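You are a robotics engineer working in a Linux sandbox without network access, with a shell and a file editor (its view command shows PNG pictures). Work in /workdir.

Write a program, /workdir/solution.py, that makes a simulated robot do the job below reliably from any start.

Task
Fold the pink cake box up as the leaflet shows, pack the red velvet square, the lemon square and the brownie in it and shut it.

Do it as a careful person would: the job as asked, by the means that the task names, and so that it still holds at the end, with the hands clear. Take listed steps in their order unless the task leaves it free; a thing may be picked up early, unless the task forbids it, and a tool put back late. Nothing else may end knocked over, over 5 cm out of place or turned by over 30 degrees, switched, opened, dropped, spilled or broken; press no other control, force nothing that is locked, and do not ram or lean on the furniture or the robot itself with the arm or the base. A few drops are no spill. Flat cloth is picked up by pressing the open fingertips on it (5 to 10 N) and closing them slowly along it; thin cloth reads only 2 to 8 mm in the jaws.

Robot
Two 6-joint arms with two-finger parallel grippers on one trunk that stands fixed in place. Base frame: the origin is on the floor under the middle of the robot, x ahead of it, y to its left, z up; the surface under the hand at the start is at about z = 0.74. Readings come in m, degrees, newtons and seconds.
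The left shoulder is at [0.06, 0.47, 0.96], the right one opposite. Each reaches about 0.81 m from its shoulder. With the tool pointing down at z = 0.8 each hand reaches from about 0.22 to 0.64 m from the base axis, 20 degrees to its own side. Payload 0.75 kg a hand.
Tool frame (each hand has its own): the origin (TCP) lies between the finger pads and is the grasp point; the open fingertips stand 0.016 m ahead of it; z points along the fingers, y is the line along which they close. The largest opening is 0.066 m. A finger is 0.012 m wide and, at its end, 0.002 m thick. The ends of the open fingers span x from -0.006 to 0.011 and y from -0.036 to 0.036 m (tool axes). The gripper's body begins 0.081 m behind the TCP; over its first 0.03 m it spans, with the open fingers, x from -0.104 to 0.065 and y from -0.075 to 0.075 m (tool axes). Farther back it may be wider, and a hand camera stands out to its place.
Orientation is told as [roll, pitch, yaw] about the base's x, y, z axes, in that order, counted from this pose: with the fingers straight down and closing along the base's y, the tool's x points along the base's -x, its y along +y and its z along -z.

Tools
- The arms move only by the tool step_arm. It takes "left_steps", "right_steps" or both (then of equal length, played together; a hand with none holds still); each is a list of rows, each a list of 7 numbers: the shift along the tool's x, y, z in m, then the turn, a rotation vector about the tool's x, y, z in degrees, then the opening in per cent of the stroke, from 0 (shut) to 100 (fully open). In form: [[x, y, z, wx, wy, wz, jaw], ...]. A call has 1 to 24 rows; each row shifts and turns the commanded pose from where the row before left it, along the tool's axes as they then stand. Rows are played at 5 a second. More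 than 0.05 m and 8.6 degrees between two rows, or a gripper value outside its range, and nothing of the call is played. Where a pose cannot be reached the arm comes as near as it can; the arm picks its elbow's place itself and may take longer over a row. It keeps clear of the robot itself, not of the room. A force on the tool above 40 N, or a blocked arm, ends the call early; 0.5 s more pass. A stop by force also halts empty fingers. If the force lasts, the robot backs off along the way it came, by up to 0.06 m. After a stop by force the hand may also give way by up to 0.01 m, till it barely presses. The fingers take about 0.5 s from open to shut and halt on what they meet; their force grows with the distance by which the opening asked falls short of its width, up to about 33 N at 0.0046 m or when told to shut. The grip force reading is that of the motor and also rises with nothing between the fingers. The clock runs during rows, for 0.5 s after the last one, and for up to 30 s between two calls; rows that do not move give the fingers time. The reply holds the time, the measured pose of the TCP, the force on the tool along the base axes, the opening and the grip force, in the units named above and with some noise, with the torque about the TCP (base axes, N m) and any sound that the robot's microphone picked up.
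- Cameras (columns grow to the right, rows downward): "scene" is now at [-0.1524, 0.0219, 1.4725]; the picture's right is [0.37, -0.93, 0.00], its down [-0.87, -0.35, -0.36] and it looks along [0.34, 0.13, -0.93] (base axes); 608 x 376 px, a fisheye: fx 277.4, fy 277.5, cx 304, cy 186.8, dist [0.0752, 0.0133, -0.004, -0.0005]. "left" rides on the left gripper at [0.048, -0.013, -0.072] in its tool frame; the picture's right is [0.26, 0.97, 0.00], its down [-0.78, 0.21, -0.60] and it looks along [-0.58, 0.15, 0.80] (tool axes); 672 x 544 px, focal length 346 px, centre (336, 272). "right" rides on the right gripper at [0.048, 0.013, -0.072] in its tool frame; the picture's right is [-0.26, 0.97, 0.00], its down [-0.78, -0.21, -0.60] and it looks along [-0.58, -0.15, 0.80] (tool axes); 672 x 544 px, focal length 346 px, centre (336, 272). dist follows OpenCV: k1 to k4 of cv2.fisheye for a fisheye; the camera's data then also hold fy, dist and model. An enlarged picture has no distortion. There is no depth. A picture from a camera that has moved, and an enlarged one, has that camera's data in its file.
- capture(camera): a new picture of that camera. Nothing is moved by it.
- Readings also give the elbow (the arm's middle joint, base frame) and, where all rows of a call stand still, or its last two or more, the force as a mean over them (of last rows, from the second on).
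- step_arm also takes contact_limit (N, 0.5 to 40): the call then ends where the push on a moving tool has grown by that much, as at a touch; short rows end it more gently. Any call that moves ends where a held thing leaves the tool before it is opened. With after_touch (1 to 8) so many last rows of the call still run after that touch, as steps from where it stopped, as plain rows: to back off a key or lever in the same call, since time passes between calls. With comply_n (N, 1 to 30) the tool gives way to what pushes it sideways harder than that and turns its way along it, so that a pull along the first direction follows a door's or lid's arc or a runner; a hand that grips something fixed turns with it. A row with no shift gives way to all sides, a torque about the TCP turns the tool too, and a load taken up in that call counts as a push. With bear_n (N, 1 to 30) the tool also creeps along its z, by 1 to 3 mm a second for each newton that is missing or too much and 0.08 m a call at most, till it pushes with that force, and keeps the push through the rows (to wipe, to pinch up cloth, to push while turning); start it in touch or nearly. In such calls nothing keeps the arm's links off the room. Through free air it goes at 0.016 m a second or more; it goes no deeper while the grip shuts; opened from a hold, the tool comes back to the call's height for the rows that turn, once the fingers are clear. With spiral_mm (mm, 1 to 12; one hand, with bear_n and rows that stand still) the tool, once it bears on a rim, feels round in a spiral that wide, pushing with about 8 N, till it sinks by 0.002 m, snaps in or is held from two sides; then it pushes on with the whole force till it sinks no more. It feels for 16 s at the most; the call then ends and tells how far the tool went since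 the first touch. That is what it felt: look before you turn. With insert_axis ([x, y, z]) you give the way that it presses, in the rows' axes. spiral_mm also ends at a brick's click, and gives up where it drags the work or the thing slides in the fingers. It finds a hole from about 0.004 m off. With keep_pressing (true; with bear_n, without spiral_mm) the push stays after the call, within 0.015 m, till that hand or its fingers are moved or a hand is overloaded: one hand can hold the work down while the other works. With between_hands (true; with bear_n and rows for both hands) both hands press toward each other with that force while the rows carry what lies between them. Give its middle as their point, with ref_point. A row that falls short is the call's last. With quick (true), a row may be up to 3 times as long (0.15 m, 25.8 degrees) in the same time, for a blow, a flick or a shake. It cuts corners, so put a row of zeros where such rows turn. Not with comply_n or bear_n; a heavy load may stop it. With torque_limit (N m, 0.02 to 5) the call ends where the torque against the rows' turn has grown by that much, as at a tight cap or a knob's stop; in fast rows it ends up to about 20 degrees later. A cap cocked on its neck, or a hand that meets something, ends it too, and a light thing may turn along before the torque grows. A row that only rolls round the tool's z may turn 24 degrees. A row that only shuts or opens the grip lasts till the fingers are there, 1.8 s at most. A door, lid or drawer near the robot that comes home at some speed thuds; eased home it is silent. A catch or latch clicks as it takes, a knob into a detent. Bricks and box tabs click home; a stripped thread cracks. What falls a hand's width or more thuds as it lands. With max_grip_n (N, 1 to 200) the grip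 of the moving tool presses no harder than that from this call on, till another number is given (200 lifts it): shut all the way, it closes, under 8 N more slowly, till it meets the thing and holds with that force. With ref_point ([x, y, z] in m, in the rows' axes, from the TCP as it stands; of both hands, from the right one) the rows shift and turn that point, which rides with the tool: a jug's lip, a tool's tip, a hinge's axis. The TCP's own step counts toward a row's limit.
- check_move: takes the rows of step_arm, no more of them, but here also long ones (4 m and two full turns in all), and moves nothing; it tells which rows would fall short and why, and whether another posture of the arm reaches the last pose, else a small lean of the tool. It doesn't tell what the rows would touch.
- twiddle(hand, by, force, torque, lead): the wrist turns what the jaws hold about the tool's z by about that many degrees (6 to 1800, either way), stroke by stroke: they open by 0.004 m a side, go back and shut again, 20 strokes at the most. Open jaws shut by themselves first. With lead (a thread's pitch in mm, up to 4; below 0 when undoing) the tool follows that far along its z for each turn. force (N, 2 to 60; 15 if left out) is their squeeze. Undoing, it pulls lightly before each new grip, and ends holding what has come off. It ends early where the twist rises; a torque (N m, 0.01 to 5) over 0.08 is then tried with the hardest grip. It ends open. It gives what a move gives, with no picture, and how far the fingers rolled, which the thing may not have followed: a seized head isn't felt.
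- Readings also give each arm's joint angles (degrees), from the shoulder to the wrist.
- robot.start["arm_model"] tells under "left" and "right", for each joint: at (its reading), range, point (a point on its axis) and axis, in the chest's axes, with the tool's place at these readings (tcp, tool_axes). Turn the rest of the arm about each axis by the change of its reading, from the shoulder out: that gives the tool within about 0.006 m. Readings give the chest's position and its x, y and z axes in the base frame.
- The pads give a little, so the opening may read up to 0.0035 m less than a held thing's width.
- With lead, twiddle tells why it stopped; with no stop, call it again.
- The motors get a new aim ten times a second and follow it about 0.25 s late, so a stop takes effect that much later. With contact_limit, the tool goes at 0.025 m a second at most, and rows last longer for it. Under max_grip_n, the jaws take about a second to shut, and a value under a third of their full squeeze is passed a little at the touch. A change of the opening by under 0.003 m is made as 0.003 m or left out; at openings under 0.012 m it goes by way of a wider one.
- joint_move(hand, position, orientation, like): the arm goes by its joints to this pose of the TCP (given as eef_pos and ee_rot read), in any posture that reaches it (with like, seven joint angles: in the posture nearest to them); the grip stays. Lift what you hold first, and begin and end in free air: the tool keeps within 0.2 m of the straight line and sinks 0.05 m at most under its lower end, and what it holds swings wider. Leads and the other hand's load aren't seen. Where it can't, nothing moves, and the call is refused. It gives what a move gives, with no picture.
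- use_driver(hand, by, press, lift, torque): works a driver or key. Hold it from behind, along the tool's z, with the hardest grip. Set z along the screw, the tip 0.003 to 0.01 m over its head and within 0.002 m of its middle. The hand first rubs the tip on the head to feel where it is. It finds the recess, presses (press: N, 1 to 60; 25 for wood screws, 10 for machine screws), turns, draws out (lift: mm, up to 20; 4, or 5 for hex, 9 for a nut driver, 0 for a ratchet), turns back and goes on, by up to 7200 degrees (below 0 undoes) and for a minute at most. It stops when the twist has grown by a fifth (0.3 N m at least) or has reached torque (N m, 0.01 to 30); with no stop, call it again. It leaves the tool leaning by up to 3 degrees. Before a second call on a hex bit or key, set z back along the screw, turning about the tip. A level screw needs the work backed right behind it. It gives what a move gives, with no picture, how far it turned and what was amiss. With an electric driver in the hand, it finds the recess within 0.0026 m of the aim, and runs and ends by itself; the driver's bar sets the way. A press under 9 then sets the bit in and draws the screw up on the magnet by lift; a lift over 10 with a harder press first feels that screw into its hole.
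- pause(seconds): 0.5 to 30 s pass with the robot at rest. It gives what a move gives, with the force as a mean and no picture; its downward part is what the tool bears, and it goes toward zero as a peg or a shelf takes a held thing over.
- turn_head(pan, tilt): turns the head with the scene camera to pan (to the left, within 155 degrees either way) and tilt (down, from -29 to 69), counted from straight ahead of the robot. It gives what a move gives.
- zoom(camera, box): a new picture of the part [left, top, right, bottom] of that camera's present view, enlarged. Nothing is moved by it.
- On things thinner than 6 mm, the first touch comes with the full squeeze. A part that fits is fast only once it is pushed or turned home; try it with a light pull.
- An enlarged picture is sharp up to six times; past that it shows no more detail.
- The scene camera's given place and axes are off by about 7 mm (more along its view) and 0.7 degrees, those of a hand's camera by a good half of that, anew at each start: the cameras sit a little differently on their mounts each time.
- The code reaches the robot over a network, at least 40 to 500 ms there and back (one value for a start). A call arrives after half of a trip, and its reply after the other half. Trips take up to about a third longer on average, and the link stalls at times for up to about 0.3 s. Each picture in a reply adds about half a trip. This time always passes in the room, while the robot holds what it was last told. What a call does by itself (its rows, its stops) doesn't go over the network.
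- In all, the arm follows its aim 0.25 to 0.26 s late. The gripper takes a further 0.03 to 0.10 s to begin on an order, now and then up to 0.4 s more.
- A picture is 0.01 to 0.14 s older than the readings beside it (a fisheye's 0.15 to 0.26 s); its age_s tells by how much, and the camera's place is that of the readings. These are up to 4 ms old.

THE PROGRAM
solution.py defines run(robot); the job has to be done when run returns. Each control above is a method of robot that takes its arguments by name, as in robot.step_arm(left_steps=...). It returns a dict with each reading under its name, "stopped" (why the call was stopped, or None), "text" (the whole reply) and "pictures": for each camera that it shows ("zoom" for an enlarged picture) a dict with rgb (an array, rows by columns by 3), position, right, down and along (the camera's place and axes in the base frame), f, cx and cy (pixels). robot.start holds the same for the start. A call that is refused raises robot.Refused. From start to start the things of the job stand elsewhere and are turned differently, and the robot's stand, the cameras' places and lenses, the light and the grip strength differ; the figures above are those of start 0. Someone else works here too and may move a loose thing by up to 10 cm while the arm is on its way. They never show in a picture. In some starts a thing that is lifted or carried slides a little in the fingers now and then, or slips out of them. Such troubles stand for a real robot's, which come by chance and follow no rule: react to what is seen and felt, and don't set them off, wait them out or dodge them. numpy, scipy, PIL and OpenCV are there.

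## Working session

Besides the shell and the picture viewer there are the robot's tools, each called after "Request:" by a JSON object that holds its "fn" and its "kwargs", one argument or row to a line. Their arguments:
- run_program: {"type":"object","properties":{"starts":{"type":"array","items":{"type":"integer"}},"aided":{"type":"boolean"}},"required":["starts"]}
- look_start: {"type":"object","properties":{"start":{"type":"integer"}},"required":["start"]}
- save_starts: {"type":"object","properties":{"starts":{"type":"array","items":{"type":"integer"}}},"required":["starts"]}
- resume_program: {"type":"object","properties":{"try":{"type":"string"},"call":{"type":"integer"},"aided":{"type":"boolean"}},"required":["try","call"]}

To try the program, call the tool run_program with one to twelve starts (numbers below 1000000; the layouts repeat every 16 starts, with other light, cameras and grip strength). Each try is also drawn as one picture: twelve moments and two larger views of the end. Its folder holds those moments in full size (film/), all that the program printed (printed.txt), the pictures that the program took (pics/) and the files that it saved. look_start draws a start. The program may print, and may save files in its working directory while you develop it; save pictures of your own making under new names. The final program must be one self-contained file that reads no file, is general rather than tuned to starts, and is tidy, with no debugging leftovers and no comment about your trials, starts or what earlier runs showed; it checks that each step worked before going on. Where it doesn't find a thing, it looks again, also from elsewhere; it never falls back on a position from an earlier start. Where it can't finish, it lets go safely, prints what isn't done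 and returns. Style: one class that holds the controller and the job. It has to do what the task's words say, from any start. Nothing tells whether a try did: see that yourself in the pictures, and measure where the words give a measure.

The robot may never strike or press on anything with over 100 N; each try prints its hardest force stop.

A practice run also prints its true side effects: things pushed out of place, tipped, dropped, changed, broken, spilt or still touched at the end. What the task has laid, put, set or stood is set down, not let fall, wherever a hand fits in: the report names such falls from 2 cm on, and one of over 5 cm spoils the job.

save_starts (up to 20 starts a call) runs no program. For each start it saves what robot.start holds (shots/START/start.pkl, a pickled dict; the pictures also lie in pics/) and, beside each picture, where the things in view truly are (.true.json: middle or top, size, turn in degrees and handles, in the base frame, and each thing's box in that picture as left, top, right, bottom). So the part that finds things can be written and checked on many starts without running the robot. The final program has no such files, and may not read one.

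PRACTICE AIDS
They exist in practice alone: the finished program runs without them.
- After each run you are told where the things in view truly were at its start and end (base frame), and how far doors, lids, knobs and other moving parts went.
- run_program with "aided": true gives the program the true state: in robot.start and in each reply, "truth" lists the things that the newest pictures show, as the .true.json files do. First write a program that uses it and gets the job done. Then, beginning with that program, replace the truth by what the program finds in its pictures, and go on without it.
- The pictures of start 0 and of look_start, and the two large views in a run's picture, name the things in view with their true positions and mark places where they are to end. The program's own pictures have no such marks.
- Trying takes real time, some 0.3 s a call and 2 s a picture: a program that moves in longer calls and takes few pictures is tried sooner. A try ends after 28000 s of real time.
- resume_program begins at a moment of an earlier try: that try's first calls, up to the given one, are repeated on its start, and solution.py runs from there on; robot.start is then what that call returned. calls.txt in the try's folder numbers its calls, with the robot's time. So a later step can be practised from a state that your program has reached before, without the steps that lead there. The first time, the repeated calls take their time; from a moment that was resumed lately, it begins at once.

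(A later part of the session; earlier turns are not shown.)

Request:
{"fn": "resume_program", "kwargs": {
  "try": "runs/019_start7",
  "call": 57,
  "aided": true
}}

```text
start 7: the program ran to its end; ended at 164 s after 52 calls; force stops 0; side effects: none; picture: runs/025_start7/film.png
truly, at the start (base frame, m): pink cake box middle [0.347, -0.011, 0.741], turned -82.0 degrees; red velvet square middle [0.338, 0.334, 0.755], turned 145.0 degrees; pink cake box inside top [0.351, -0.011, 0.743], turned -82.0 degrees; lemon square middle [0.418, 0.264, 0.754], turned 124.0 degrees; brownie middle [0.433, -0.307, 0.752], turned -84.0 degrees; pink cake box front wall middle [0.275, -0.021, 0.741], turned to -0.0 degrees (shut 90.0, open 0.0); pink cake box right front ear middle [0.294, -0.144, 0.741], turned to -0.0 degrees (shut 90.0, open 0.0); pink cake box right outer wall middle [0.367, -0.147, 0.741], turned to -0.0 degrees (shut 90.0, open 0.0); pink cake box right wall top middle [0.371, -0.179, 0.741], turned to -0.0 degrees (shut 90.0, open 0.0); pink cake box back wall middle [0.42, -0.001, 0.741], turned to -0.0 degrees (shut 90.0, open 0.0); pink cake box right back ear middle [0.436, -0.124, 0.741], turned to 0.0 degrees (shut 90.0, open 0.0); pink cake box left front ear middle [0.259, 0.101, 0.741], turned to -0.0 degrees (shut 90.0, open 0.0); pink cake box right inner wall middle [0.376, -0.211, 0.741], turned to 0.0 degrees (shut 90.0, open 0.0); pink cake box left outer wall middle [0.328, 0.125, 0.741], turned to -0.0 degrees (shut 90.0, open 0.0); pink cake box left back ear middle [0.401, 0.121, 0.741], turned to 0.0 degrees (shut 90.0, open 0.0); pink cake box lid middle [0.491, 0.009, 0.741], turned to -0.0 degrees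 (shut 90.0, open 0.0)
truly, at the end (base frame, m): pink cake box middle [0.366, 0.001, 0.742], turned -86.0 degrees; red velvet square middle [0.338, 0.334, 0.755], turned 145.0 degrees; pink cake box inside top [0.37, 0.001, 0.743], turned -86.0 degrees; lemon square middle [0.418, 0.264, 0.754], turned 124.0 degrees; brownie middle [0.433, -0.307, 0.752], turned -84.0 degrees; pink cake box left inner wall middle [0.351, 0.202, 0.742], turned to -0.0 degrees (shut 90.0, open 0.0); pink cake box left wall top middle [0.354, 0.171, 0.742], turned to 0.1 degrees (shut 90.0, open 0.0); pink cake box left outer wall middle [0.356, 0.138, 0.742], turned to 0.0 degrees (shut 90.0, open 0.0); pink cake box left front ear middle [0.286, 0.119, 0.744], turned to 0.0 degrees (shut 90.0, open 0.0); pink cake box right inner wall middle [0.381, -0.2, 0.742], turned to -0.0 degrees (shut 90.0, open 0.0); pink cake box right wall top middle [0.378, -0.168, 0.742], turned to 0.1 degrees (shut 90.0, open 0.0); pink cake box right outer wall middle [0.376, -0.136, 0.742], turned to 0.2 degrees (shut 90.0, open 0.0); pink cake box left back ear middle [0.428, 0.13, 0.742], turned to 0.0 degrees (shut 90.0, open 0.0); pink cake box right back ear middle [0.446, -0.117, 0.742], turned to 0.1 degrees (shut 90.0, open 0.0); pink cake box right front ear middle [0.304, -0.128, 0.744], turned to 0.0 degrees (shut 90.0, open 0.0); pink cake box right lid wing middle [0.518, -0.106, 0.744], turned to 6.3 degrees (shut 90.0, open 0.0)
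truly, parts that move: pink cake box front wall turns from 90 (shut) to 0 (open) degrees: -0 at the start, -0 to 20.3 on the way, 4.2 at the end; pink cake box right front ear turns from 90 (shut) to 0 (open) degrees: -0 at the start, -0 to -0 on the way, 0 at the end; pink cake box right outer wall turns from 90 (shut) to 0 (open) degrees: -0 at the start, -0 to 0.3 on the way, 0.2 at the end; pink cake box right wall top turns from 90 (shut) to 0 (open) degrees: -0 at the start, -0 to 0.1 on the way, 0.1 at the end; pink cake box back wall turns from 90 (shut) to 0 (open) degrees: -0 at the start, -0 to -0 on the way, -0 at the end; pink cake box right back ear turns from 90 (shut) to 0 (open) degrees: 0 at the start, 0 to 0.1 on the way, 0.1 at the end; pink cake box left front ear turns from 90 (shut) to 0 (open) degrees: -0 at the start, -0 to -0 on the way, 0 at the end; pink cake box right inner wall turns from 90 (shut) to 0 (open) degrees: 0 at the start, 0 to 0 on the way, -0 at the end
front |  | d 6.4 -0.2 0.4 tilt 0 | l0,-2,1 r0,0,-1
wing | Rwing5 | d -3.8 2.1 1.1 tilt 0 | l-1,-1,-1 r0,0,-5
MARK a 76
scoop | front4 Rwing6 | d 0.1 -0.2 0.1 tilt 0 | l-1,0,-1 r0,-1,-1
grip | front4 Rwing6 | d 0.0 -0.2 0.1 tilt 0 | l-1,0,-1 r2,0,3
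20 | front4 Rwing6 | d 0.1 -0.2 0.1 tilt 0 | l-1,0,-1 r1,7,11
40 | front4 Rwing6 | d 0.1 -0.2 0.1 tilt 0 | l-1,0,-1 r-4,7,9
60 | front4 Rwing6 | d 0.1 -0.2 0.1 tilt 0 | l-1,0,-1 r-10,8,6
90 | front4 Rwing6 | d 0.1 -0.2 0.1 tilt 0 | l-1,0,-1 r-17,7,-2
116 | front4 | d 0.2 -0.1 0.0 tilt 0 | l-1,0,-1 r-22,4,-13
unpin | front4 | d -3.3 3.9 -0.7 tilt 0 | l1,-5,4 r-24,4,-14
135 | front4 | d -3.3 3.9 -0.7 tilt 0 | l0,-4,3 r-21,1,-15
150 | front4 | d -3.3 3.9 -0.7 tilt 0 | l0,-4,3 r-18,-1,-16
92 | Rwing6 | d -3.2 3.9 -0.7 tilt 0 | l0,-3,4 r2,-4,2
off | Rwing6 | d -3.2 3.9 -0.7 tilt 0 | l0,-3,4 r3,0,3
MARK b 109
```

```bash
cd /workdir && ls -la . dev && cat mk.sh
```

```text
.:
total 72
drwxr-xr-x  8 agent agent  4096 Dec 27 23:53 .
drwxr-xr-x 22 root  root   4096 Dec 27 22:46 ..
drwxr-xr-x  2 agent agent  4096 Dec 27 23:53 __pycache__
drwxr-xr-x  2 agent agent  4096 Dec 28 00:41 dev
-rwxr-xr-x  1 agent agent   191 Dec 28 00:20 mk.sh
-rw-r--r--  1 agent agent   584 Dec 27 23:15 mont.py
drwxr-xr-x  2 agent agent  4096 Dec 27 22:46 pics
drwxr-xr-x 28 agent agent  4096 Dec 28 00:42 runs
drwxr-xr-x 18 agent agent  4096 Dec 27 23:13 shots
-rw-r--r--  1 agent agent 25773 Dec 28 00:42 solution.py
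drwxr-xr-x  3 agent agent  4096 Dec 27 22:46 start0

dev:
total 132
drwxr-xr-x 2 agent agent  4096 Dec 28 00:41 .
drwxr-xr-x 8 agent agent  4096 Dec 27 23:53 ..
-rw-r--r-- 1 agent agent 10855 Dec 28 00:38 core.py
-rw-r--r-- 1 agent agent  4170 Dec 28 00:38 dbg.py
-rw-r--r-- 1 agent agent  1673 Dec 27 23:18 e1.py
-rw-r--r-- 1 agent agent  1884 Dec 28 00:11 e10.py
-rw-r--r-- 1 agent agent   744 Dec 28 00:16 e11.py
-rw-r--r-- 1 agent agent   244 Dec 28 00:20 e12.py
-rw-r--r-- 1 agent agent   680 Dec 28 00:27 e13.py
-rw-r--r-- 1 agent agent   681 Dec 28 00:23 e13a.py
-rw-r--r-- 1 agent agent   496 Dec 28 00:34 e14.py
-rw-r--r-- 1 agent agent   293 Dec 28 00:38 e15.py
-rw-r--r-- 1 agent agent   395 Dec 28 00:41 e16.py
-rw-r--r-- 1 agent agent  1600 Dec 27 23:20 e2.py
-rw-r--r-- 1 agent agent   705 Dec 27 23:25 e3.py
-rw-r--r-- 1 agent agent   373 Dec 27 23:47 e4.py
-rw-r--r-- 1 agent agent   778 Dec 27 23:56 e5.py
-rw-r--r-- 1 agent agent   836 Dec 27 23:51 e6.py
-rw-r--r-- 1 agent agent   791 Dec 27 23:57 e7.py
-rw-r--r-- 1 agent agent  1099 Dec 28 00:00 e8.py
-rw-r--r-- 1 agent agent  1437 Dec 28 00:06 e9.py
-rw-r--r-- 1 agent agent  1246 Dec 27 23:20 kin.py
-rw-r--r-- 1 agent agent  2117 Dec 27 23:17 lib0.py
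-rw-r--r-- 1 agent agent  2591 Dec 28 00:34 mock.py
-rw-r--r-- 1 agent agent  4406 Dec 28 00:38 model.py
-rw-r--r-- 1 agent agent  3409 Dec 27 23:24 pnp.py
-rw-r--r-- 1 agent agent  2885 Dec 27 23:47 pnp2.py
-rw-r--r-- 1 agent agent  3062 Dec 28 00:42 steps.py
-rw-r--r-- 1 agent agent   899 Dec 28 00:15 top.py
#!/bin/bash
cd /workdir; cat dev/core.py dev/pnp2.py dev/model.py dev/steps.py dev/dbg.py "$@" > solution.py; python3 dev/mock.py $V 2>&1 | grep -v '^ *[~^]*$' | tail -${T:-12} | cut -c1-200
```

```bash
cd /workdir && cat dev/core.py
```

```text
import numpy as np, cv2, time, pickle
from types import SimpleNamespace as NS
from scipy.spatial.transform import Rotation as Rot
np.set_printoptions(precision=4,suppress=True,linewidth=200)
R0=np.diag([-1.,1,-1]); HANDS=('left','right'); SIDE={'left':1,'right':-1}
TABLE=0.74; CARD=0.0028; TIP=np.array([0.0022,0,0.016]); IDX=[0,1,3,4,5,6]
def rpy2R(a): return Rot.from_euler('xyz',a,degrees=True).as_matrix()@R0
def R2rpy(R): return Rot.from_matrix(R@R0).as_euler('xyz',degrees=True)
def unit(v): v=np.asarray(v,float); return v/np.linalg.norm(v)
def frame(z,y):
    z=unit(z); y=np.asarray(y,float); y=unit(y-z*(y@z)); return np.column_stack([np.cross(y,z),y,z])
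def expm(w): return cv2.Rodrigues(np.asarray(w,float))[0]
def logm(R): return Rot.from_matrix(R).as_rotvec()
def rz(d): return expm([0,0,np.radians(d)])
def ortho(M): u,_,vt=np.linalg.svd(M); return u@vt
def camR(c): return ortho(np.column_stack([c['right'],c['down'],c['along']]))
def proj(c,R,p,X):
    Y=(X-p)@R; z=np.maximum(Y[:,2],1e-3); return np.column_stack([c['cx']+c['f']*Y[:,0]/z,c['cy']+c['f']*Y[:,1]/z]),Y[:,2]
def samp(im,uv): return cv2.remap(im,uv[...,0].astype('f4')-.5,uv[...,1].astype('f4')-.5,cv2.INTER_LINEAR,borderMode=cv2.BORDER_REPLICATE)
STIFF=np.array([70,200,260,12,40,10.])
NCAL=16
CALSD=np.r_[np.radians([1,1,1,2,2,3]),[.003]*3,[.001]*3,np.radians([1,2,5,5])]
class Core:
    def __init__(s,robot):
        s.r=robot; s.last=robot.start; s.arm={}
        for h in HANDS:
            m=robot.start['arm_model'][h]; c=np.array(robot.start['chest position'])
            a=s.arm[h]=NS(q0=np.radians(np.array(m['at'])[IDX]),lim=np.radians(np.array(m['range'])[IDX]),pt=np.array(m['point'])[IDX]+c,
                ax=np.array([unit(m['axis'][i]) for i in IDX]),tcp=np.array(m['tcp'])+c,R=ortho(np.array(m['tool_axes']).T),
                cal=np.zeros(NCAL),force=np.zeros(6),jaw=100.,dir=np.zeros(6),cam=None,
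                ff={1:np.radians([.14,1.0,.4,.15,.2,.15]),-1:-np.radians([.14,1.0,.4,.15,.2,.15])})
            a.q=s.joints(h); a.cmd=s.fk(h,a.q)[:2]
    def fk(s,h,q):
        a=s.arm[h]; R=np.eye(3); t=np.zeros(3); P=np.empty((6,3)); A=np.empty((6,3))
        for i in range(6):
            P[i]=R@a.pt[i]+t; A[i]=R@a.ax[i]; R=R@expm(a.ax[i]*(q[i]-a.q0[i])); t=P[i]-R@a.pt[i]
        return R@a.tcp+t,R@a.R,P,A
    def levers(s,h,q):
        p,R,P,A=s.fk(h,q); M=np.array([P[4]]*3+[p-.09*R[:,2]]*3)-P
        return A[:,0]*M[:,1]-A[:,1]*M[:,0]
    def true(s,h,q,cal=None):
        c=s.arm[h].cal if cal is None else cal
        p,R,P,A=s.fk(h,q+c[:6]+np.r_[0,c[12:16],0]*s.levers(h,q))
        return p+R@(c[6:9]+TIP)+c[9:12],R,P,A
    def ik(s,h,p,R,q,model=None):
        a=s.arm[h]; q=np.array(q,float); model=model or s.true
        for it in range(40):
            t,Q,P,A=model(h,q); e=np.r_[p-t,.2*logm(R@Q.T)]
            if np.linalg.norm(e)<3e-5: break
            J=np.vstack([np.cross(A,t-P).T,.2*A.T]); d=np.linalg.solve(J.T@J+2e-5*np.eye(6),J.T@e)
            q=np.clip(q+d*min(1,.3/np.abs(d).max()),a.lim[:,0]+.04,a.lim[:,1]-.04)
        return q,np.linalg.norm(e)
    def joints(s,h):
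        q=np.radians(np.array(s.last[h+'_joint angles'])[IDX]); p,R,P,A=s.fk(h,q)
        J=np.vstack([np.cross(A,p-P).T/1e-4,A.T/5e-4]); e=np.r_[(s.last[h+'_eef_pos']-p)/1e-4,logm(rpy2R(s.last[h+'_ee_rot'])@R.T)/5e-4]
        return q+np.linalg.solve(J.T@J+np.eye(6)/5e-4**2,J.T@e)
    def tip(s,h): return s.true(h,s.joints(h))[:2]
    def aim(s,h): return s.true(h,s.arm[h].q)[:2]
    def sag(s,h,q): return np.radians([0,-2.4,-.6,-1,-1,0])*s.levers(h,q)+np.radians([0,-.72,-.2,0,0,0])
    def jm(s,h,p,R):
        a=s.arm[h]; ori=R2rpy(R).round(3); p=np.round(p,5)
        s.last=s.r.joint_move(hand=h,position=p.tolist(),orientation=ori.tolist()); a.cmd=(np.array(p),rpy2R(ori)); a.q=s.joints(h); a.dir=np.zeros(6)
    def line(s,h,wps,step,ang):
        a=s.arm[h]; p,R=s.aim(h); q=a.q; jaw=a.jaw; f=a.force; out=[]
        for w in wps:
            P,Q=np.asarray(w[0],float),w[1]; J=w[2] if len(w)>2 else jaw; F=w[3] if len(w)>3 else f; r=logm(R.T@Q)
            n=max(1,int(np.ceil(max(np.linalg.norm(P-p)/step,np.degrees(np.linalg.norm(r))/ang)-.01)))
            for k in range(1,n+1):
                q,e=s.ik(h,p+(P-p)*k/n,R@expm(r*k/n),q)
                if e>.003: raise RuntimeError(f'unreachable {h} {e:.3f} {np.degrees(q).round(0)}')
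                out.append((q,jaw+(J-jaw)*k/n,f+(F-f)*k/n))
            p,R,jaw,f=P,Q,J,F
        return out
    def rows(s,h,path):
        a=s.arm[h]; out=[]
        for q,jaw,*f in path:
            a.force=f[0] if f else a.force; dq=q-a.q; a.dir=np.where(np.abs(dq)>np.radians(.03),np.sign(dq),a.dir); a.q=q; a.jaw=jaw
            t,_,P,A=s.true(h,q); push=(np.cross(A,t-P)@a.force[:3]+A@a.force[3:])/STIFF
            p,R=s.fk(h,q+push-s.sag(h,q)+a.ff[1]*(a.dir>0)+a.ff[-1]*(a.dir<0))[:2]; c,C=a.cmd
            d=C.T@(p-c); w=logm(C.T@R); k=min(1,.0495/(np.linalg.norm(d)+1e-9),.149/(np.linalg.norm(w)+1e-9))
            row=np.round(np.r_[d*k,np.degrees(w*k),jaw],5); out.append(row.tolist()); a.cmd=(c+C@row[:3],C@expm(np.radians(row[3:6])))
        return out
    def play(s,paths,hold=0,**kw):
        n=max(map(len,paths.values()))+hold
        R={h:s.rows(h,p+[p[-1]]*(n-len(p))) for h,p in paths.items()}
        for k in range(0,n,24):
            s.last=s.r.step_arm(**{h+'_steps':v[k:k+24] for h,v in R.items()},**kw)
            for l in s.last['text'].split('\n'):
                if not l.startswith(('time','left_','right_','chest','head','left joints','right joints','stop')): print('  TEXT',l[:300])
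            if s.last['stopped']:
                print('STOP',s.last['stopped'])
                for h in paths: a=s.arm[h]; a.q=s.joints(h); a.cmd=s.fk(h,a.q)[:2]
                break
    def go(s,left=None,right=None,step=.025,ang=5,hold=0,**kw):
        s.play({h:s.line(h,w,step,ang) for h,w in zip(HANDS,(left,right)) if w},hold,**kw)
    def settle(s,*hands,tol=.0012,n=4):
        for it in range(n):
            paths={}
            for h in hands:
                a=s.arm[h]; q=s.joints(h); e=a.q-q
                if np.linalg.norm(s.true(h,q)[0]-s.aim(h)[0])<tol: continue
                big=np.abs(e)>np.radians([.04,.04,.06,.12,.12,.3])
                for d in(1,-1): a.ff[d]=a.ff[d]+np.clip(e,-.01,.01)*(a.dir==d)*big*.8
                a.dir=np.where(big,np.sign(e),a.dir); paths[h]=[(a.q,a.jaw)]
            if not paths: break
            s.play(paths,1)
    def err(s,h): return ((s.tip(h)[0]-s.aim(h)[0])*1000).round(1)
    def snap(s,h):
        r=s.r.capture(camera=h); c=r['pictures'][h]; s.truth={t['name'].replace('pink cake box ',''):t for t in r.get('truth',[])}
        c['q']=s.joints(h); c['hand']=h; return c
    # ---- fingers
    def fit_fingers(s,h,pics):
        a=s.arm[h]; c=pics[0]; pt,Rt=s.fk(h,c['q'])[:2]; R=Rt.T@camR(c); p=np.array([.0483,-.0128*SIDE[h],-.0728])
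        I=cv2.GaussianBlur(np.median([k['rgb'].max(2) for k in pics],0).astype('f4'),(0,0),.8)
        P=[];T=[]
        for g in(1,-1):
            y=g*.0333
            for d in np.linspace(.002,.04,12):
                P+=[[-.0027-.351*d,y+g*.0955*d,.016-d],[.0071+.202*d,y+g*(.0022+.4385*d),.016-d]]; T+=[[-.351,g*.0955,-1],[.202,g*.4385,-1]]
            for x in np.linspace(-.001,.005,6): P.append([x,y,.016]);T.append([1,0,0])
        P=np.array(P);T=np.array(T); C=np.column_stack([np.full(len(P),.002),np.sign(P[:,1])*.0345,P[:,2]-.004]); x=np.zeros(6)
        f=lambda x,X:proj(c,expm(x[3:])@R,p+x[:3],X)[0]
        for W in(45,30,15,8,4,3):
            uv=f(x,P); t=f(x,P+T*1e-4)-uv; nn=t[:,::-1]*[-1,1]/np.linalg.norm(t,axis=1)[:,None]; nn*=np.sign(((uv-f(x,C))*nn).sum(1))[:,None]
            k=np.arange(-W-1,W+1.1,.25); v=samp(I,uv[:,None]+nn[:,None]*k[None,:,None]); g=(v[:,8:]-v[:,:-8])*(v[:,:-8]<100); r=k[4:-4][g.argmax(1)]; ok=g.max(1)>20
            J=np.column_stack([((f(x+e*1e-5,P)-uv)*nn).sum(1)/1e-5 for e in np.eye(6)]); d=np.zeros(6); sc=max(W/6,.5); L=np.diag(1/np.array([.004]*3+[.004]*3)**2)
            for it in range(5):
                w=ok/(sc**2+(r-J@d)**2); d=np.linalg.solve((J.T*w)@J+L,(J.T*w)@r-L@x)
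            x=x+d
        a.cam=(p+x[:3]-TIP,expm(x[3:])@R); print(h,'fingers',(x[:3]*1e3).round(1),np.degrees(x[3:]).round(2),ok.sum(),'rms',(r-J@d)[ok].std().round(2))
    def campose(s,c,cal=None):
        p,R=s.true(c['hand'],c['q'],cal)[:2]; t,C=s.arm[c['hand']].cam; return R@C,p+R@t
    def B(s,u,v,z=0.): return np.array([s.box[0],s.box[1],TABLE])+s.Rb@(np.array([u,v,z])/1000)
    @property
    def Rb(s): return expm([0,0,s.box[2]])
    def inB(s,p): return (s.Rb.T@(p-[s.box[0],s.box[1],TABLE])*1000).round(1)
    def calibrate(s,pics):
        for h in HANDS: s.fit_fingers(h,[c for c in pics if c['hand']==h])
        P,N=outline()[:2]; P=P+[0,0,CARD]; obs=[]
        for c in pics:
            R,p=s.campose(c); f=fitcam(c,P,N,s.Rb.T@R,s.Rb.T@(p-s.B(0,0)))
            if f and f['n']>70 and f['n']>.85*f['nok']: obs.append((c,f,np.linalg.cholesky(np.linalg.inv(f['cov']*4+np.diag([.0005]*3+[.002]*3)**2)).T))
        def res(x):
            o=[x[:2*NCAL]/np.tile(CALSD,2)]; Rb=expm([0,0,x[-1]]); b=np.r_[x[-3:-1],TABLE]
            for c,f,L in obs:
                k=HANDS.index(c['hand'])*NCAL; R,p=s.campose(c,x[k:k+NCAL]); o.append(L@np.r_[Rb.T@(p-b)-f['p'],logm(Rb.T@R@f['R'].T)])
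            return np.concatenate(o)
        from scipy.optimize import least_squares
        r=least_squares(res,np.r_[np.zeros(2*NCAL),s.box],x_scale=.01,loss='soft_l1',f_scale=2,max_nfev=12); x=r.x
        for k,h in enumerate(HANDS): s.arm[h].cal=x[k*NCAL:(k+1)*NCAL]; print(h,'cal',np.degrees(x[k*NCAL:][:6]).round(1),(x[k*NCAL:][6:12]*1e3).round(1),np.degrees(x[k*NCAL:][12:16]).round(1))
        s.box=x[-3:]; print('box',s.box[:2],np.degrees(s.box[2]),len(obs),'of',len(pics),'res',r.fun[2*NCAL:].reshape(-1,6).std(0).round(2))
    def tool(s,h,tilt,az,roll):
        """tilt from vertical; az: box-frame heading of the fingers (0=+u, 90=+v; mirrored for the right hand); roll about z (0: jaws close horizontally, camera below)"""
        g=SIDE[h]; return s.Rb@rz(az*g)@expm([0,-np.radians(tilt),0])@R0@rz(roll*g)
    def survey(s):
        pics=[]
        for h in HANDS: s.jm(h,[0.3,0.25*SIDE[h],1.0],rpy2R([0,0,0]))
        for x,y,z,r,p,w in[(-.03,.13,.12,-10,10,0),(-.03,.14,.08,-15,20,-55),(0,.13,.10,-35,15,-30),(.02,.12,.09,-45,0,0),(-.03,.11,.09,-40,-10,30),(-.05,.12,.11,-20,0,60),(-.06,.12,.07,-10,10,20),(-.06,.12,.10,-30,-15,-40)]:
            s.go(**{h:[(s.B(0,0)+[x,y*g,z],rpy2R([r*g,p,0])@rz(w*g))] for h,g in SIDE.items()},hold=1)
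            print(s.err('left'),s.err('right'),end=' -> '); s.settle(*HANDS); print(s.err('left'),s.err('right'))
            pics+=[s.snap(h) for h in HANDS]
        s.calibrate(pics)
    def state(s): return dict(arm={h:vars(a) for h,a in s.arm.items()},box=s.box)
```

```bash
cd /workdir && cat dev/model.py dev/steps.py dev/dbg.py dev/e16.py
```

```text
def arcpts(c,r,a0,a1,n): return [(c[0]+r*np.cos(a),c[1]+r*np.sin(a)) for a in np.radians(np.linspace(a0,a1,n))]
def both(H): return H+[(u,-v) for u,v in H[::-1] if v]
PANELS={'base':(None,None,None,both([(-44,108),(44,108)])),
 'front':('base',(-44,0),(0,1),both(arcpts((-102,0),11,0,90,5)+[(-102,105),(-44,105)])),
 'back':('base',(44,0),(0,-1),both([(44,105),(102,105)])),
 'lid':('back',(102,0),(0,-1),both([(102,97.2),(186.2,97.2)])),
 'flap':('lid',(186.2,0),(0,-1),both([(186.2,92)]+arcpts((216.3,70.5),21.5,90,0,6)))}
for g,k in((1,'L'),(-1,'R')):
    for n,par,v,H in[('fear','front',105,[(-99.3,105),(-99.3,119),(-84.3,144),(-50.8,144),(-47.2,140.5),(-47.2,105)]),
      ('bear','back',105,[(47.2,105),(47.2,140.5),(50.8,144),(84.3,144),(99.3,119),(99.3,105)]),
      ('wing','lid',97.2,[(104.6,97.2),(105.7,106),(109.3,115),(122.3,131),(141,145),(162.8,145),(178.8,97.2)]),
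      ('outer','base',108,[(-45.3,108),(-45.3,166),(45.3,166),(45.3,108)]),('top',k+'outer',166,[(-41.6,166),(-41.6,173),(41.6,173),(41.6,166)]),
      ('inner',k+'top',173,[(-41.6,173),(-38.6,227.6),(38.6,227.6),(41.6,173)])]:
        PANELS[k+n]=(par,(0,g*v),(g,0),[(u,g*w) for u,w in H][::g])
def poses(ang):
    T={'base':(np.eye(3),np.zeros(3))}
    for n,(par,p,a,_) in PANELS.items():
        if par:
            R,t=T[par]; Q=expm(np.radians(ang.get(n,0))*np.array([*a,0.])); c=np.array([*p,1.4]); T[n]=(R@Q,t+R@(c-Q@c))
    return T
def sind(a): return np.sin(np.radians(a))
def cosd(a): return np.cos(np.radians(a))
class Job(Core):
    def ori(s,h,lean,x=None,y=None):
        """lean: (u,v) degrees by which the wrist stands off the vertical (v outward); x or y: wanted direction of that tool axis (left hand's terms)"""
        t=np.hypot(*lean); z=-np.array([lean[0]*sind(t)/max(t,1e-9),lean[1]*sind(t)/max(t,1e-9),cosd(t)])
        R=frame(z,np.cross(z,x) if y is None else y); M=np.diag([1.,SIDE[h],1]); return s.Rb@M@R@M
    def W(s,h,p,R,jaw=0,d=None,finger=0):
        """waypoint that puts the fingertip (its corner foremost along d) at box point p (v mirrored)"""
        m=np.array([1,SIDE[h],1]); o=np.zeros(3)
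        if d is not None:
            k=R.T@s.Rb@(unit(d)*m); o=np.clip(k*8,-1,1)*[.0049,.0022+jaw*.00033,0]
            if finger: o[1]=-np.sign(k[1])*jaw*.00033
        return (s.B(*(np.array(p,float)*m))-R@o,R,jaw)
    def fly(s,z=150,**goals):
        paths={}
        for h,w in goals.items():
            a=s.arm[h]; p,R=s.aim(h); P,Q,jaw=w; top=TABLE+z/1000
            up=s.line(h,[([p[0],p[1],max(top,p[2])],R)],.04,8); P1=np.array([P[0],P[1],max(top,P[2])]); q1=s.solve(h,P1,Q); q0=up[-1][0]
            n=int(max(np.abs(q1-q0).max()/.11,np.linalg.norm(P1[:2]-p[:2])/.035,2))+1; mid=[]
            for k in range(1,n+1):
                q=q0+(q1-q0)*k/n; t=s.true(h,q0)[0]; mid.append((s.ik(h,t+(P1-t)*k/n,s.true(h,q)[1],q)[0],jaw))
            keep=a.q; a.q=mid[-1][0]; down=s.line(h,[w],.03,8); a.q=keep; paths[h]=up+mid+down
        s.play(paths,1)
    def solve(s,h,p,R):
        best=None
        for roll in(-2,0,2):
            q,e=s.ik(h,p,R,np.r_[np.radians([45,10,85,0,60]),roll]*[SIDE[h]*0+1,1,1,1,1,1])
            if best is None or e+1e-4*abs(q[3])<best[0]: best=(e+1e-4*abs(q[3]),q)
        if best[0]>.003: raise RuntimeError(f'unreachable {h} {best[0]:.3f} {p} {np.degrees(best[1]).round(0)}')
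        return best[1]
    def press(s,F=12,**spots):
        s.fly(z=spots.pop('z',100),**{h:s.W(h,(u,v,14),R,jaw,(0,0,-1)) for h,(u,v,R,jaw) in spots.items()}); s.settle(*spots,tol=.002)
        s.go(step=.004,**{h:[s.W(h,(u,v,2),R,jaw,(0,0,-1))] for h,(u,v,R,jaw) in spots.items()})
        for h in spots: s.arm[h].force=np.array([0,0,-F,0,0,0.])
        s.play({h:[(s.arm[h].q,s.arm[h].jaw)] for h in spots},2)
    def lift(s,*hands,z=25):
        for h in hands: s.arm[h].force=np.zeros(6)
        s.go(step=.008,**{h:[(s.aim(h)[0]+[0,0,z/1000],s.aim(h)[1])] for h in hands})
    def slide(s,goal):
        spot=lambda h:(0,125,s.ori(h,(0,20),x=(-1,0,0)),0); s.press(**{h:spot(h) for h in HANDS}); b0=s.box.copy(); W={h:[] for h in HANDS}
        for k in np.linspace(.2,1,5):
            s.box=b0+(np.array(goal)-b0)*k
            for h in HANDS: u,v,R,_=spot(h); W[h].append(s.W(h,(u,v,2),R,0,(0,0,-1)))
        s.go(step=.004,hold=2,**W); s.lift(*HANDS)
    def state(s): return dict(super().state(),**{k:getattr(s,k) for k in('ang','off') if hasattr(s,k)})
UP=np.array([0,0,1.]); FREE=np.zeros(6)
def vec(s,h,v): return s.Rb@(np.asarray(v,float)*[1,SIDE[h],1])
def prise(s,h,edge,w,span,top,side=0,flip=1,N=18,grip=14,lift=6,show=None):
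    """one finger bears on the card by the crease, the other squeezes the free edge, and the hand rolls over"""
    w=np.array([*w,0.]); ax=vec(s,h,w); hinge=np.cross(ax,UP); c=np.array([*edge,2.8])-w*(span-2)
    t=np.cross(w,UP); R1=s.ori(h,t[:2]*side,y=w*flip); z0=4.9*abs(sind(side))
    def W(th,z,op,jaw,N,f):
        R=expm(hinge*np.radians(th))@R1; y=expm(hinge*np.radians(th))@ax; p=s.B(*((c+[0,0,z+z0])*[1,SIDE[h],1]))+y*op/2000
        n=np.cross(hinge,y); Fi=-N*UP-f*n; return (p,R,jaw,np.r_[Fi+f*n,np.cross(y*op/2000,f*n-Fi)])
    jaw=span/.66; th0=-np.degrees(np.arcsin(2.8/span))
    s.fly(z=70,**{h:W(th0,7,span,jaw,0,0)[:3]}); s.settle(h,tol=.0008)
    s.go(**{h:[W(th0,-.3,span,jaw,0,0),W(th0,-.3,span,jaw,N,-3)]},step=.002,hold=1); show and show('down')
    s.go(**{h:[W(th0,-.3,span-2,0,N,-2)]},hold=6,max_grip_n=grip); show and show('shut')
    for A in ([[4],[8],[12],[16],[20],[25],[30],[35],[40],[45]] if show else [np.arange(4,top+1,4)]):
        if A[0]>top: break
        s.go(**{h:[W(th0+a,0,span-2,0,N,lift*min(1,a/15)) for a in A]},ang=2); show and show(A[0])
    s.go(**{h:[W(th0+a,0,span-2,0,N*k,0) for a,k in((top*.7,.8),(top*.3,.5))]+[W(th0+top*.3,1,span,jaw,0,0),W(th0+top*.3,3,span,100,0,0),W(th0+top*.3,40,span,100,0,0)]},step=.01,ang=3); show and show('off')
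def pinto(s,h,u,v,lean,F=16,**axis): s.press(F=F,**{h:(u,v,s.ori(h,lean,**axis),0)})
def onpanel(s,h,name,p,ang,R=None):
    Q,t=poses(ang)[name]; M=np.diag([1.,SIDE[h],1]); return s.B(*(M@(Q@p+t))),s.Rb@M@Q@R@M
def backwall(s,h,top=150,flip=1,show=None):
    o=HANDS[h=='left']; pinto(s,o,-22,-20,(-30,22),y=(1,0,0))
    def G(th,jaw=0):
        e=np.interp(th,[10,30,60,90,150],[53,42,28,14,-18]); k=np.interp(th,[10,60],[8,32]); f=np.interp(th,[5,20,150],[0,4,6])
        p,R=onpanel(s,h,'Lwing',np.array([140,119,1.4]),dict(back=th,lid=th*.08,Lwing=e),frame((-sind(k),-cosd(k),0),(0,0,1)))
        return p,R,jaw,np.r_[vec(s,h,(-sind(th),0,cosd(th)))*f,0,0,0]
    R=G(10)[1]; W=lambda v,z:s.W(h,(140,v,z),R,70,(0,-1,-.3),1)
    s.fly(z=70,**{h:W(152,8)}); s.settle(h)
    s.go(**{h:[W(150,2.2),W(139,2.5),W(131,12),W(124,24),W(114,22)]},step=.004,hold=1); show and show('scoop')
    s.go(**{h:[G(10)[:3]]},step=.003,hold=5,max_grip_n=15); show and show('grip')
    for A in((15,20),(30,40),(50,60),(70,80,90),(100,110,116)):
        s.go(**{h:[G(a) for a in A]},step=.008,ang=4,hold=1); show and show(A[-1])
    s.arm[o].force=FREE; p,R=s.aim(o); s.go(**{o:[(p+vec(s,o,(-4,4,8))/1000,R),(p+vec(s,o,(-15,60,35))/1000,R),(p+vec(s,o,(-15,230,80))/1000,R)]}); show and show('unpin')
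    for A in((125,135),(143,top),(140,130,120,110,100,92)):
        s.go(**{h:[G(a)[:3]+(G(a)[3]*np.clip((a-92)/(top-92),0,1)**(len(A)>2),) for a in A]},step=.008,ang=4,hold=1); show and show(A[-1])
    p,R=s.aim(h); s.go(**{h:[(p,R,100)]},hold=3); s.go(**{h:[(p-R[:,2]*.08,R)]}); show and show('off')
MOCK=False
class Count:
    def __init__(c,r,n): c.r=r; c.n=n; c.start=r.start; c.Refused=r.Refused
    def __getattr__(c,k):
        def f(**kw): c.n+=1; return getattr(c.r,k)(**kw)
        return f
def mark(s,name):
    print('MARK',name,s.r.n); S=s.state(); S['calls']=s.r.n; pickle.dump(S,open(name+'.pkl','wb'))
def load(robot,f):
    s=Job(robot); S=pickle.load(open('/workdir/runs/'+f,'rb')); s.ang={}
    for h in HANDS: vars(s.arm[h]).update(S['arm'][h])
    for k,v in S.items():
        if k!='arm': setattr(s,k,v)
    for h in HANDS: s.arm[h].force=np.r_[s.arm[h].force,0,0,0][:6]
    s.r=Count(robot,getattr(s,'calls',47)); return s
def scene_box(s,p,half):
    if not hasattr(s,'sc'): s.sc=s.r.capture(camera='scene')['pictures']['scene']
    c=s.sc; d=np.array(p)-c['position']; x=np.array([[[d@c['right']/(d@c['along']),d@c['down']/(d@c['along'])]]])
    u,v=cv2.fisheye.distortPoints(x,np.array([[c['f'],0,c['cx']],[0,c['fy'],c['cy']],[0,0,1]]),c['dist'])[0,0]
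    return [int(u-half),int(v-half),int(u+half),int(v+half)]
def short(n):
    w=n.replace('pink cake box','').split()
    if not w: return 'base'
    if w[0] in('left','right'): return w[0][0].upper()+{'front':'fear','back':'bear','lid':'wing','outer':'outer','wall':'top','inner':'inner'}[w[1]]
    return {'tuck':'flap'}.get(w[0],w[0])
def truthbox(T):
    A=poses({n:t['now'] for n,t in T.items() if 'now' in t}); M=[[0,0]]; X=[T['base']['centre'][:2]]
    for n,t in T.items():
        if 'pivot' in t and (PANELS[n][0]=='base' or PANELS[n][0] in T and PANELS[PANELS[n][0]][0]=='base'):
            par,p,a,H=PANELS[n]; p=np.array([*p,1.4])
            if n.endswith('ear'): p[0]=73.25*np.sign(H[0][0])
            M.append((A[par][0]@p+A[par][1])[:2]/1000); X.append(t['pivot'][:2])
    M=np.array(M)@[1,1j]; X=np.array(X)@[1,1j]; a=np.angle(((X-X.mean())*(M-M.mean()).conj()).sum()) if len(M)>2 else np.radians(T['base']['yaw']+90); c=X.mean()-M.mean()*np.exp(1j*a)
    return np.array([c.real,c.imag,a])
def rep(s,tag='',at=(30,0,40),half=72,cam=None,use=False):
    if MOCK: return
    r=s.r.capture(camera=cam) if cam else s.r.zoom(camera='scene',box=scene_box(s,s.B(*at),half))
    T={short(t['name']):t for t in r.get('truth',[]) if t['name'].startswith('pink') and 'inside' not in t['name']}; s.truth=r.get('truth',[])
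    s.ang.update({n:t['now'] for n,t in T.items() if 'now' in t}); pose=''
    if 'base' in T:
        b=truthbox(T)
        if not hasattr(s,'off'): s.off=s.box-b
        d=b+s.off-s.box; pose='d %.1f %.1f %.1f tilt %d'%(d[0]*1e3,d[1]*1e3,np.degrees(d[2]),T['base']['tilt'])
        if use: s.box=b+s.off
    print(tag,'|',' '.join('%s%d'%(n,round(T[n]['now'])) for n in PANELS if n in T and abs(T[n].get('now',0))>1),'|',pose,'|',*[h[0]+'%d,%d,%d'%tuple(s.err(h).round()) for h in HANDS])
    pickle.dump(dict(pic=list(r['pictures'].values())[0],truth=s.truth,tag=tag,box=s.box,off=getattr(s,'off',0),tips={h:s.tip(h) for h in HANDS}),open('v%03d.pk'%s.r.n,'wb'))
def drift(s,h,name,c,w,tag=''):
    if MOCK: return
    r=s.r.capture(camera=h); T={short(t['name']):t for t in r['truth'] if t['name'].startswith('pink') and 'inside' not in t['name']}; th=T[name]['now'] if name in T else np.nan
    p,R=s.tip(h); m=np.array([1,SIDE[h],1]); w=np.array([*w,0.]); g=np.sign(R[:,1]@s.Rb@(w*m)); X=(s.Rb.T@(p+R[:,1]*g*s.last[h+'_opening']/2-s.B(0,0)))*1000*m-[*c,1.4]
    e=w*cosd(th)+np.array([0,0,sind(th)]); n=-w*sind(th)+np.array([0,0,cosd(th)]); s.ang[name]=th
    print('%s %s=%.1f r=%.1f up=%.1f lat=%.1f'%(tag,name,th,X@e,X@n,X@np.cross(w,[0,0,1])),s.last[h+'_ft_force'],s.last[h+'_opening'],s.last[h+'_grip_force'])
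def peek(s,h,*names):
    def f(tag):
        if MOCK: return
        r=s.r.capture(camera=h); T={short(t['name']):t for t in r['truth'] if t['name'].startswith('pink') and 'inside' not in t['name']}; s.ang.update({n:t['now'] for n,t in T.items() if 'now' in t})
        p,R=s.tip(h); e=np.degrees(s.Rb.T@logm(R@s.aim(h)[1].T)).round(1)
        print(tag,*['%s=%.1f'%(n,T[n]['now']) for n in names if n in T],'err',s.err(h),e,'F',*np.round(s.last[h+'_ft_force']).astype(int),'op',s.last[h+'_opening'],s.last[h+'_grip_force'])
    return f
def run(robot):
    s=load(robot,'019_start7/a.pkl')
    prise(s,'left',(-102,75),(-1,0),66,21,flip=-1,N=20,grip=16)
    s.fly(left=s.W('left',(-40,200,110),s.ori('left',(-10,20),y=(1,0,0)))); rep(s,'front',use=True); h='right'
    prise(s,h,(151,145),(0,1),58,28,flip=1,side=-30,lift=3,grip=10,N=14); rep(s,'wing',use=True)
    mark(s,'a')
    backwall(s,h,show=lambda t:rep(s,t)); mark(s,'b')
```

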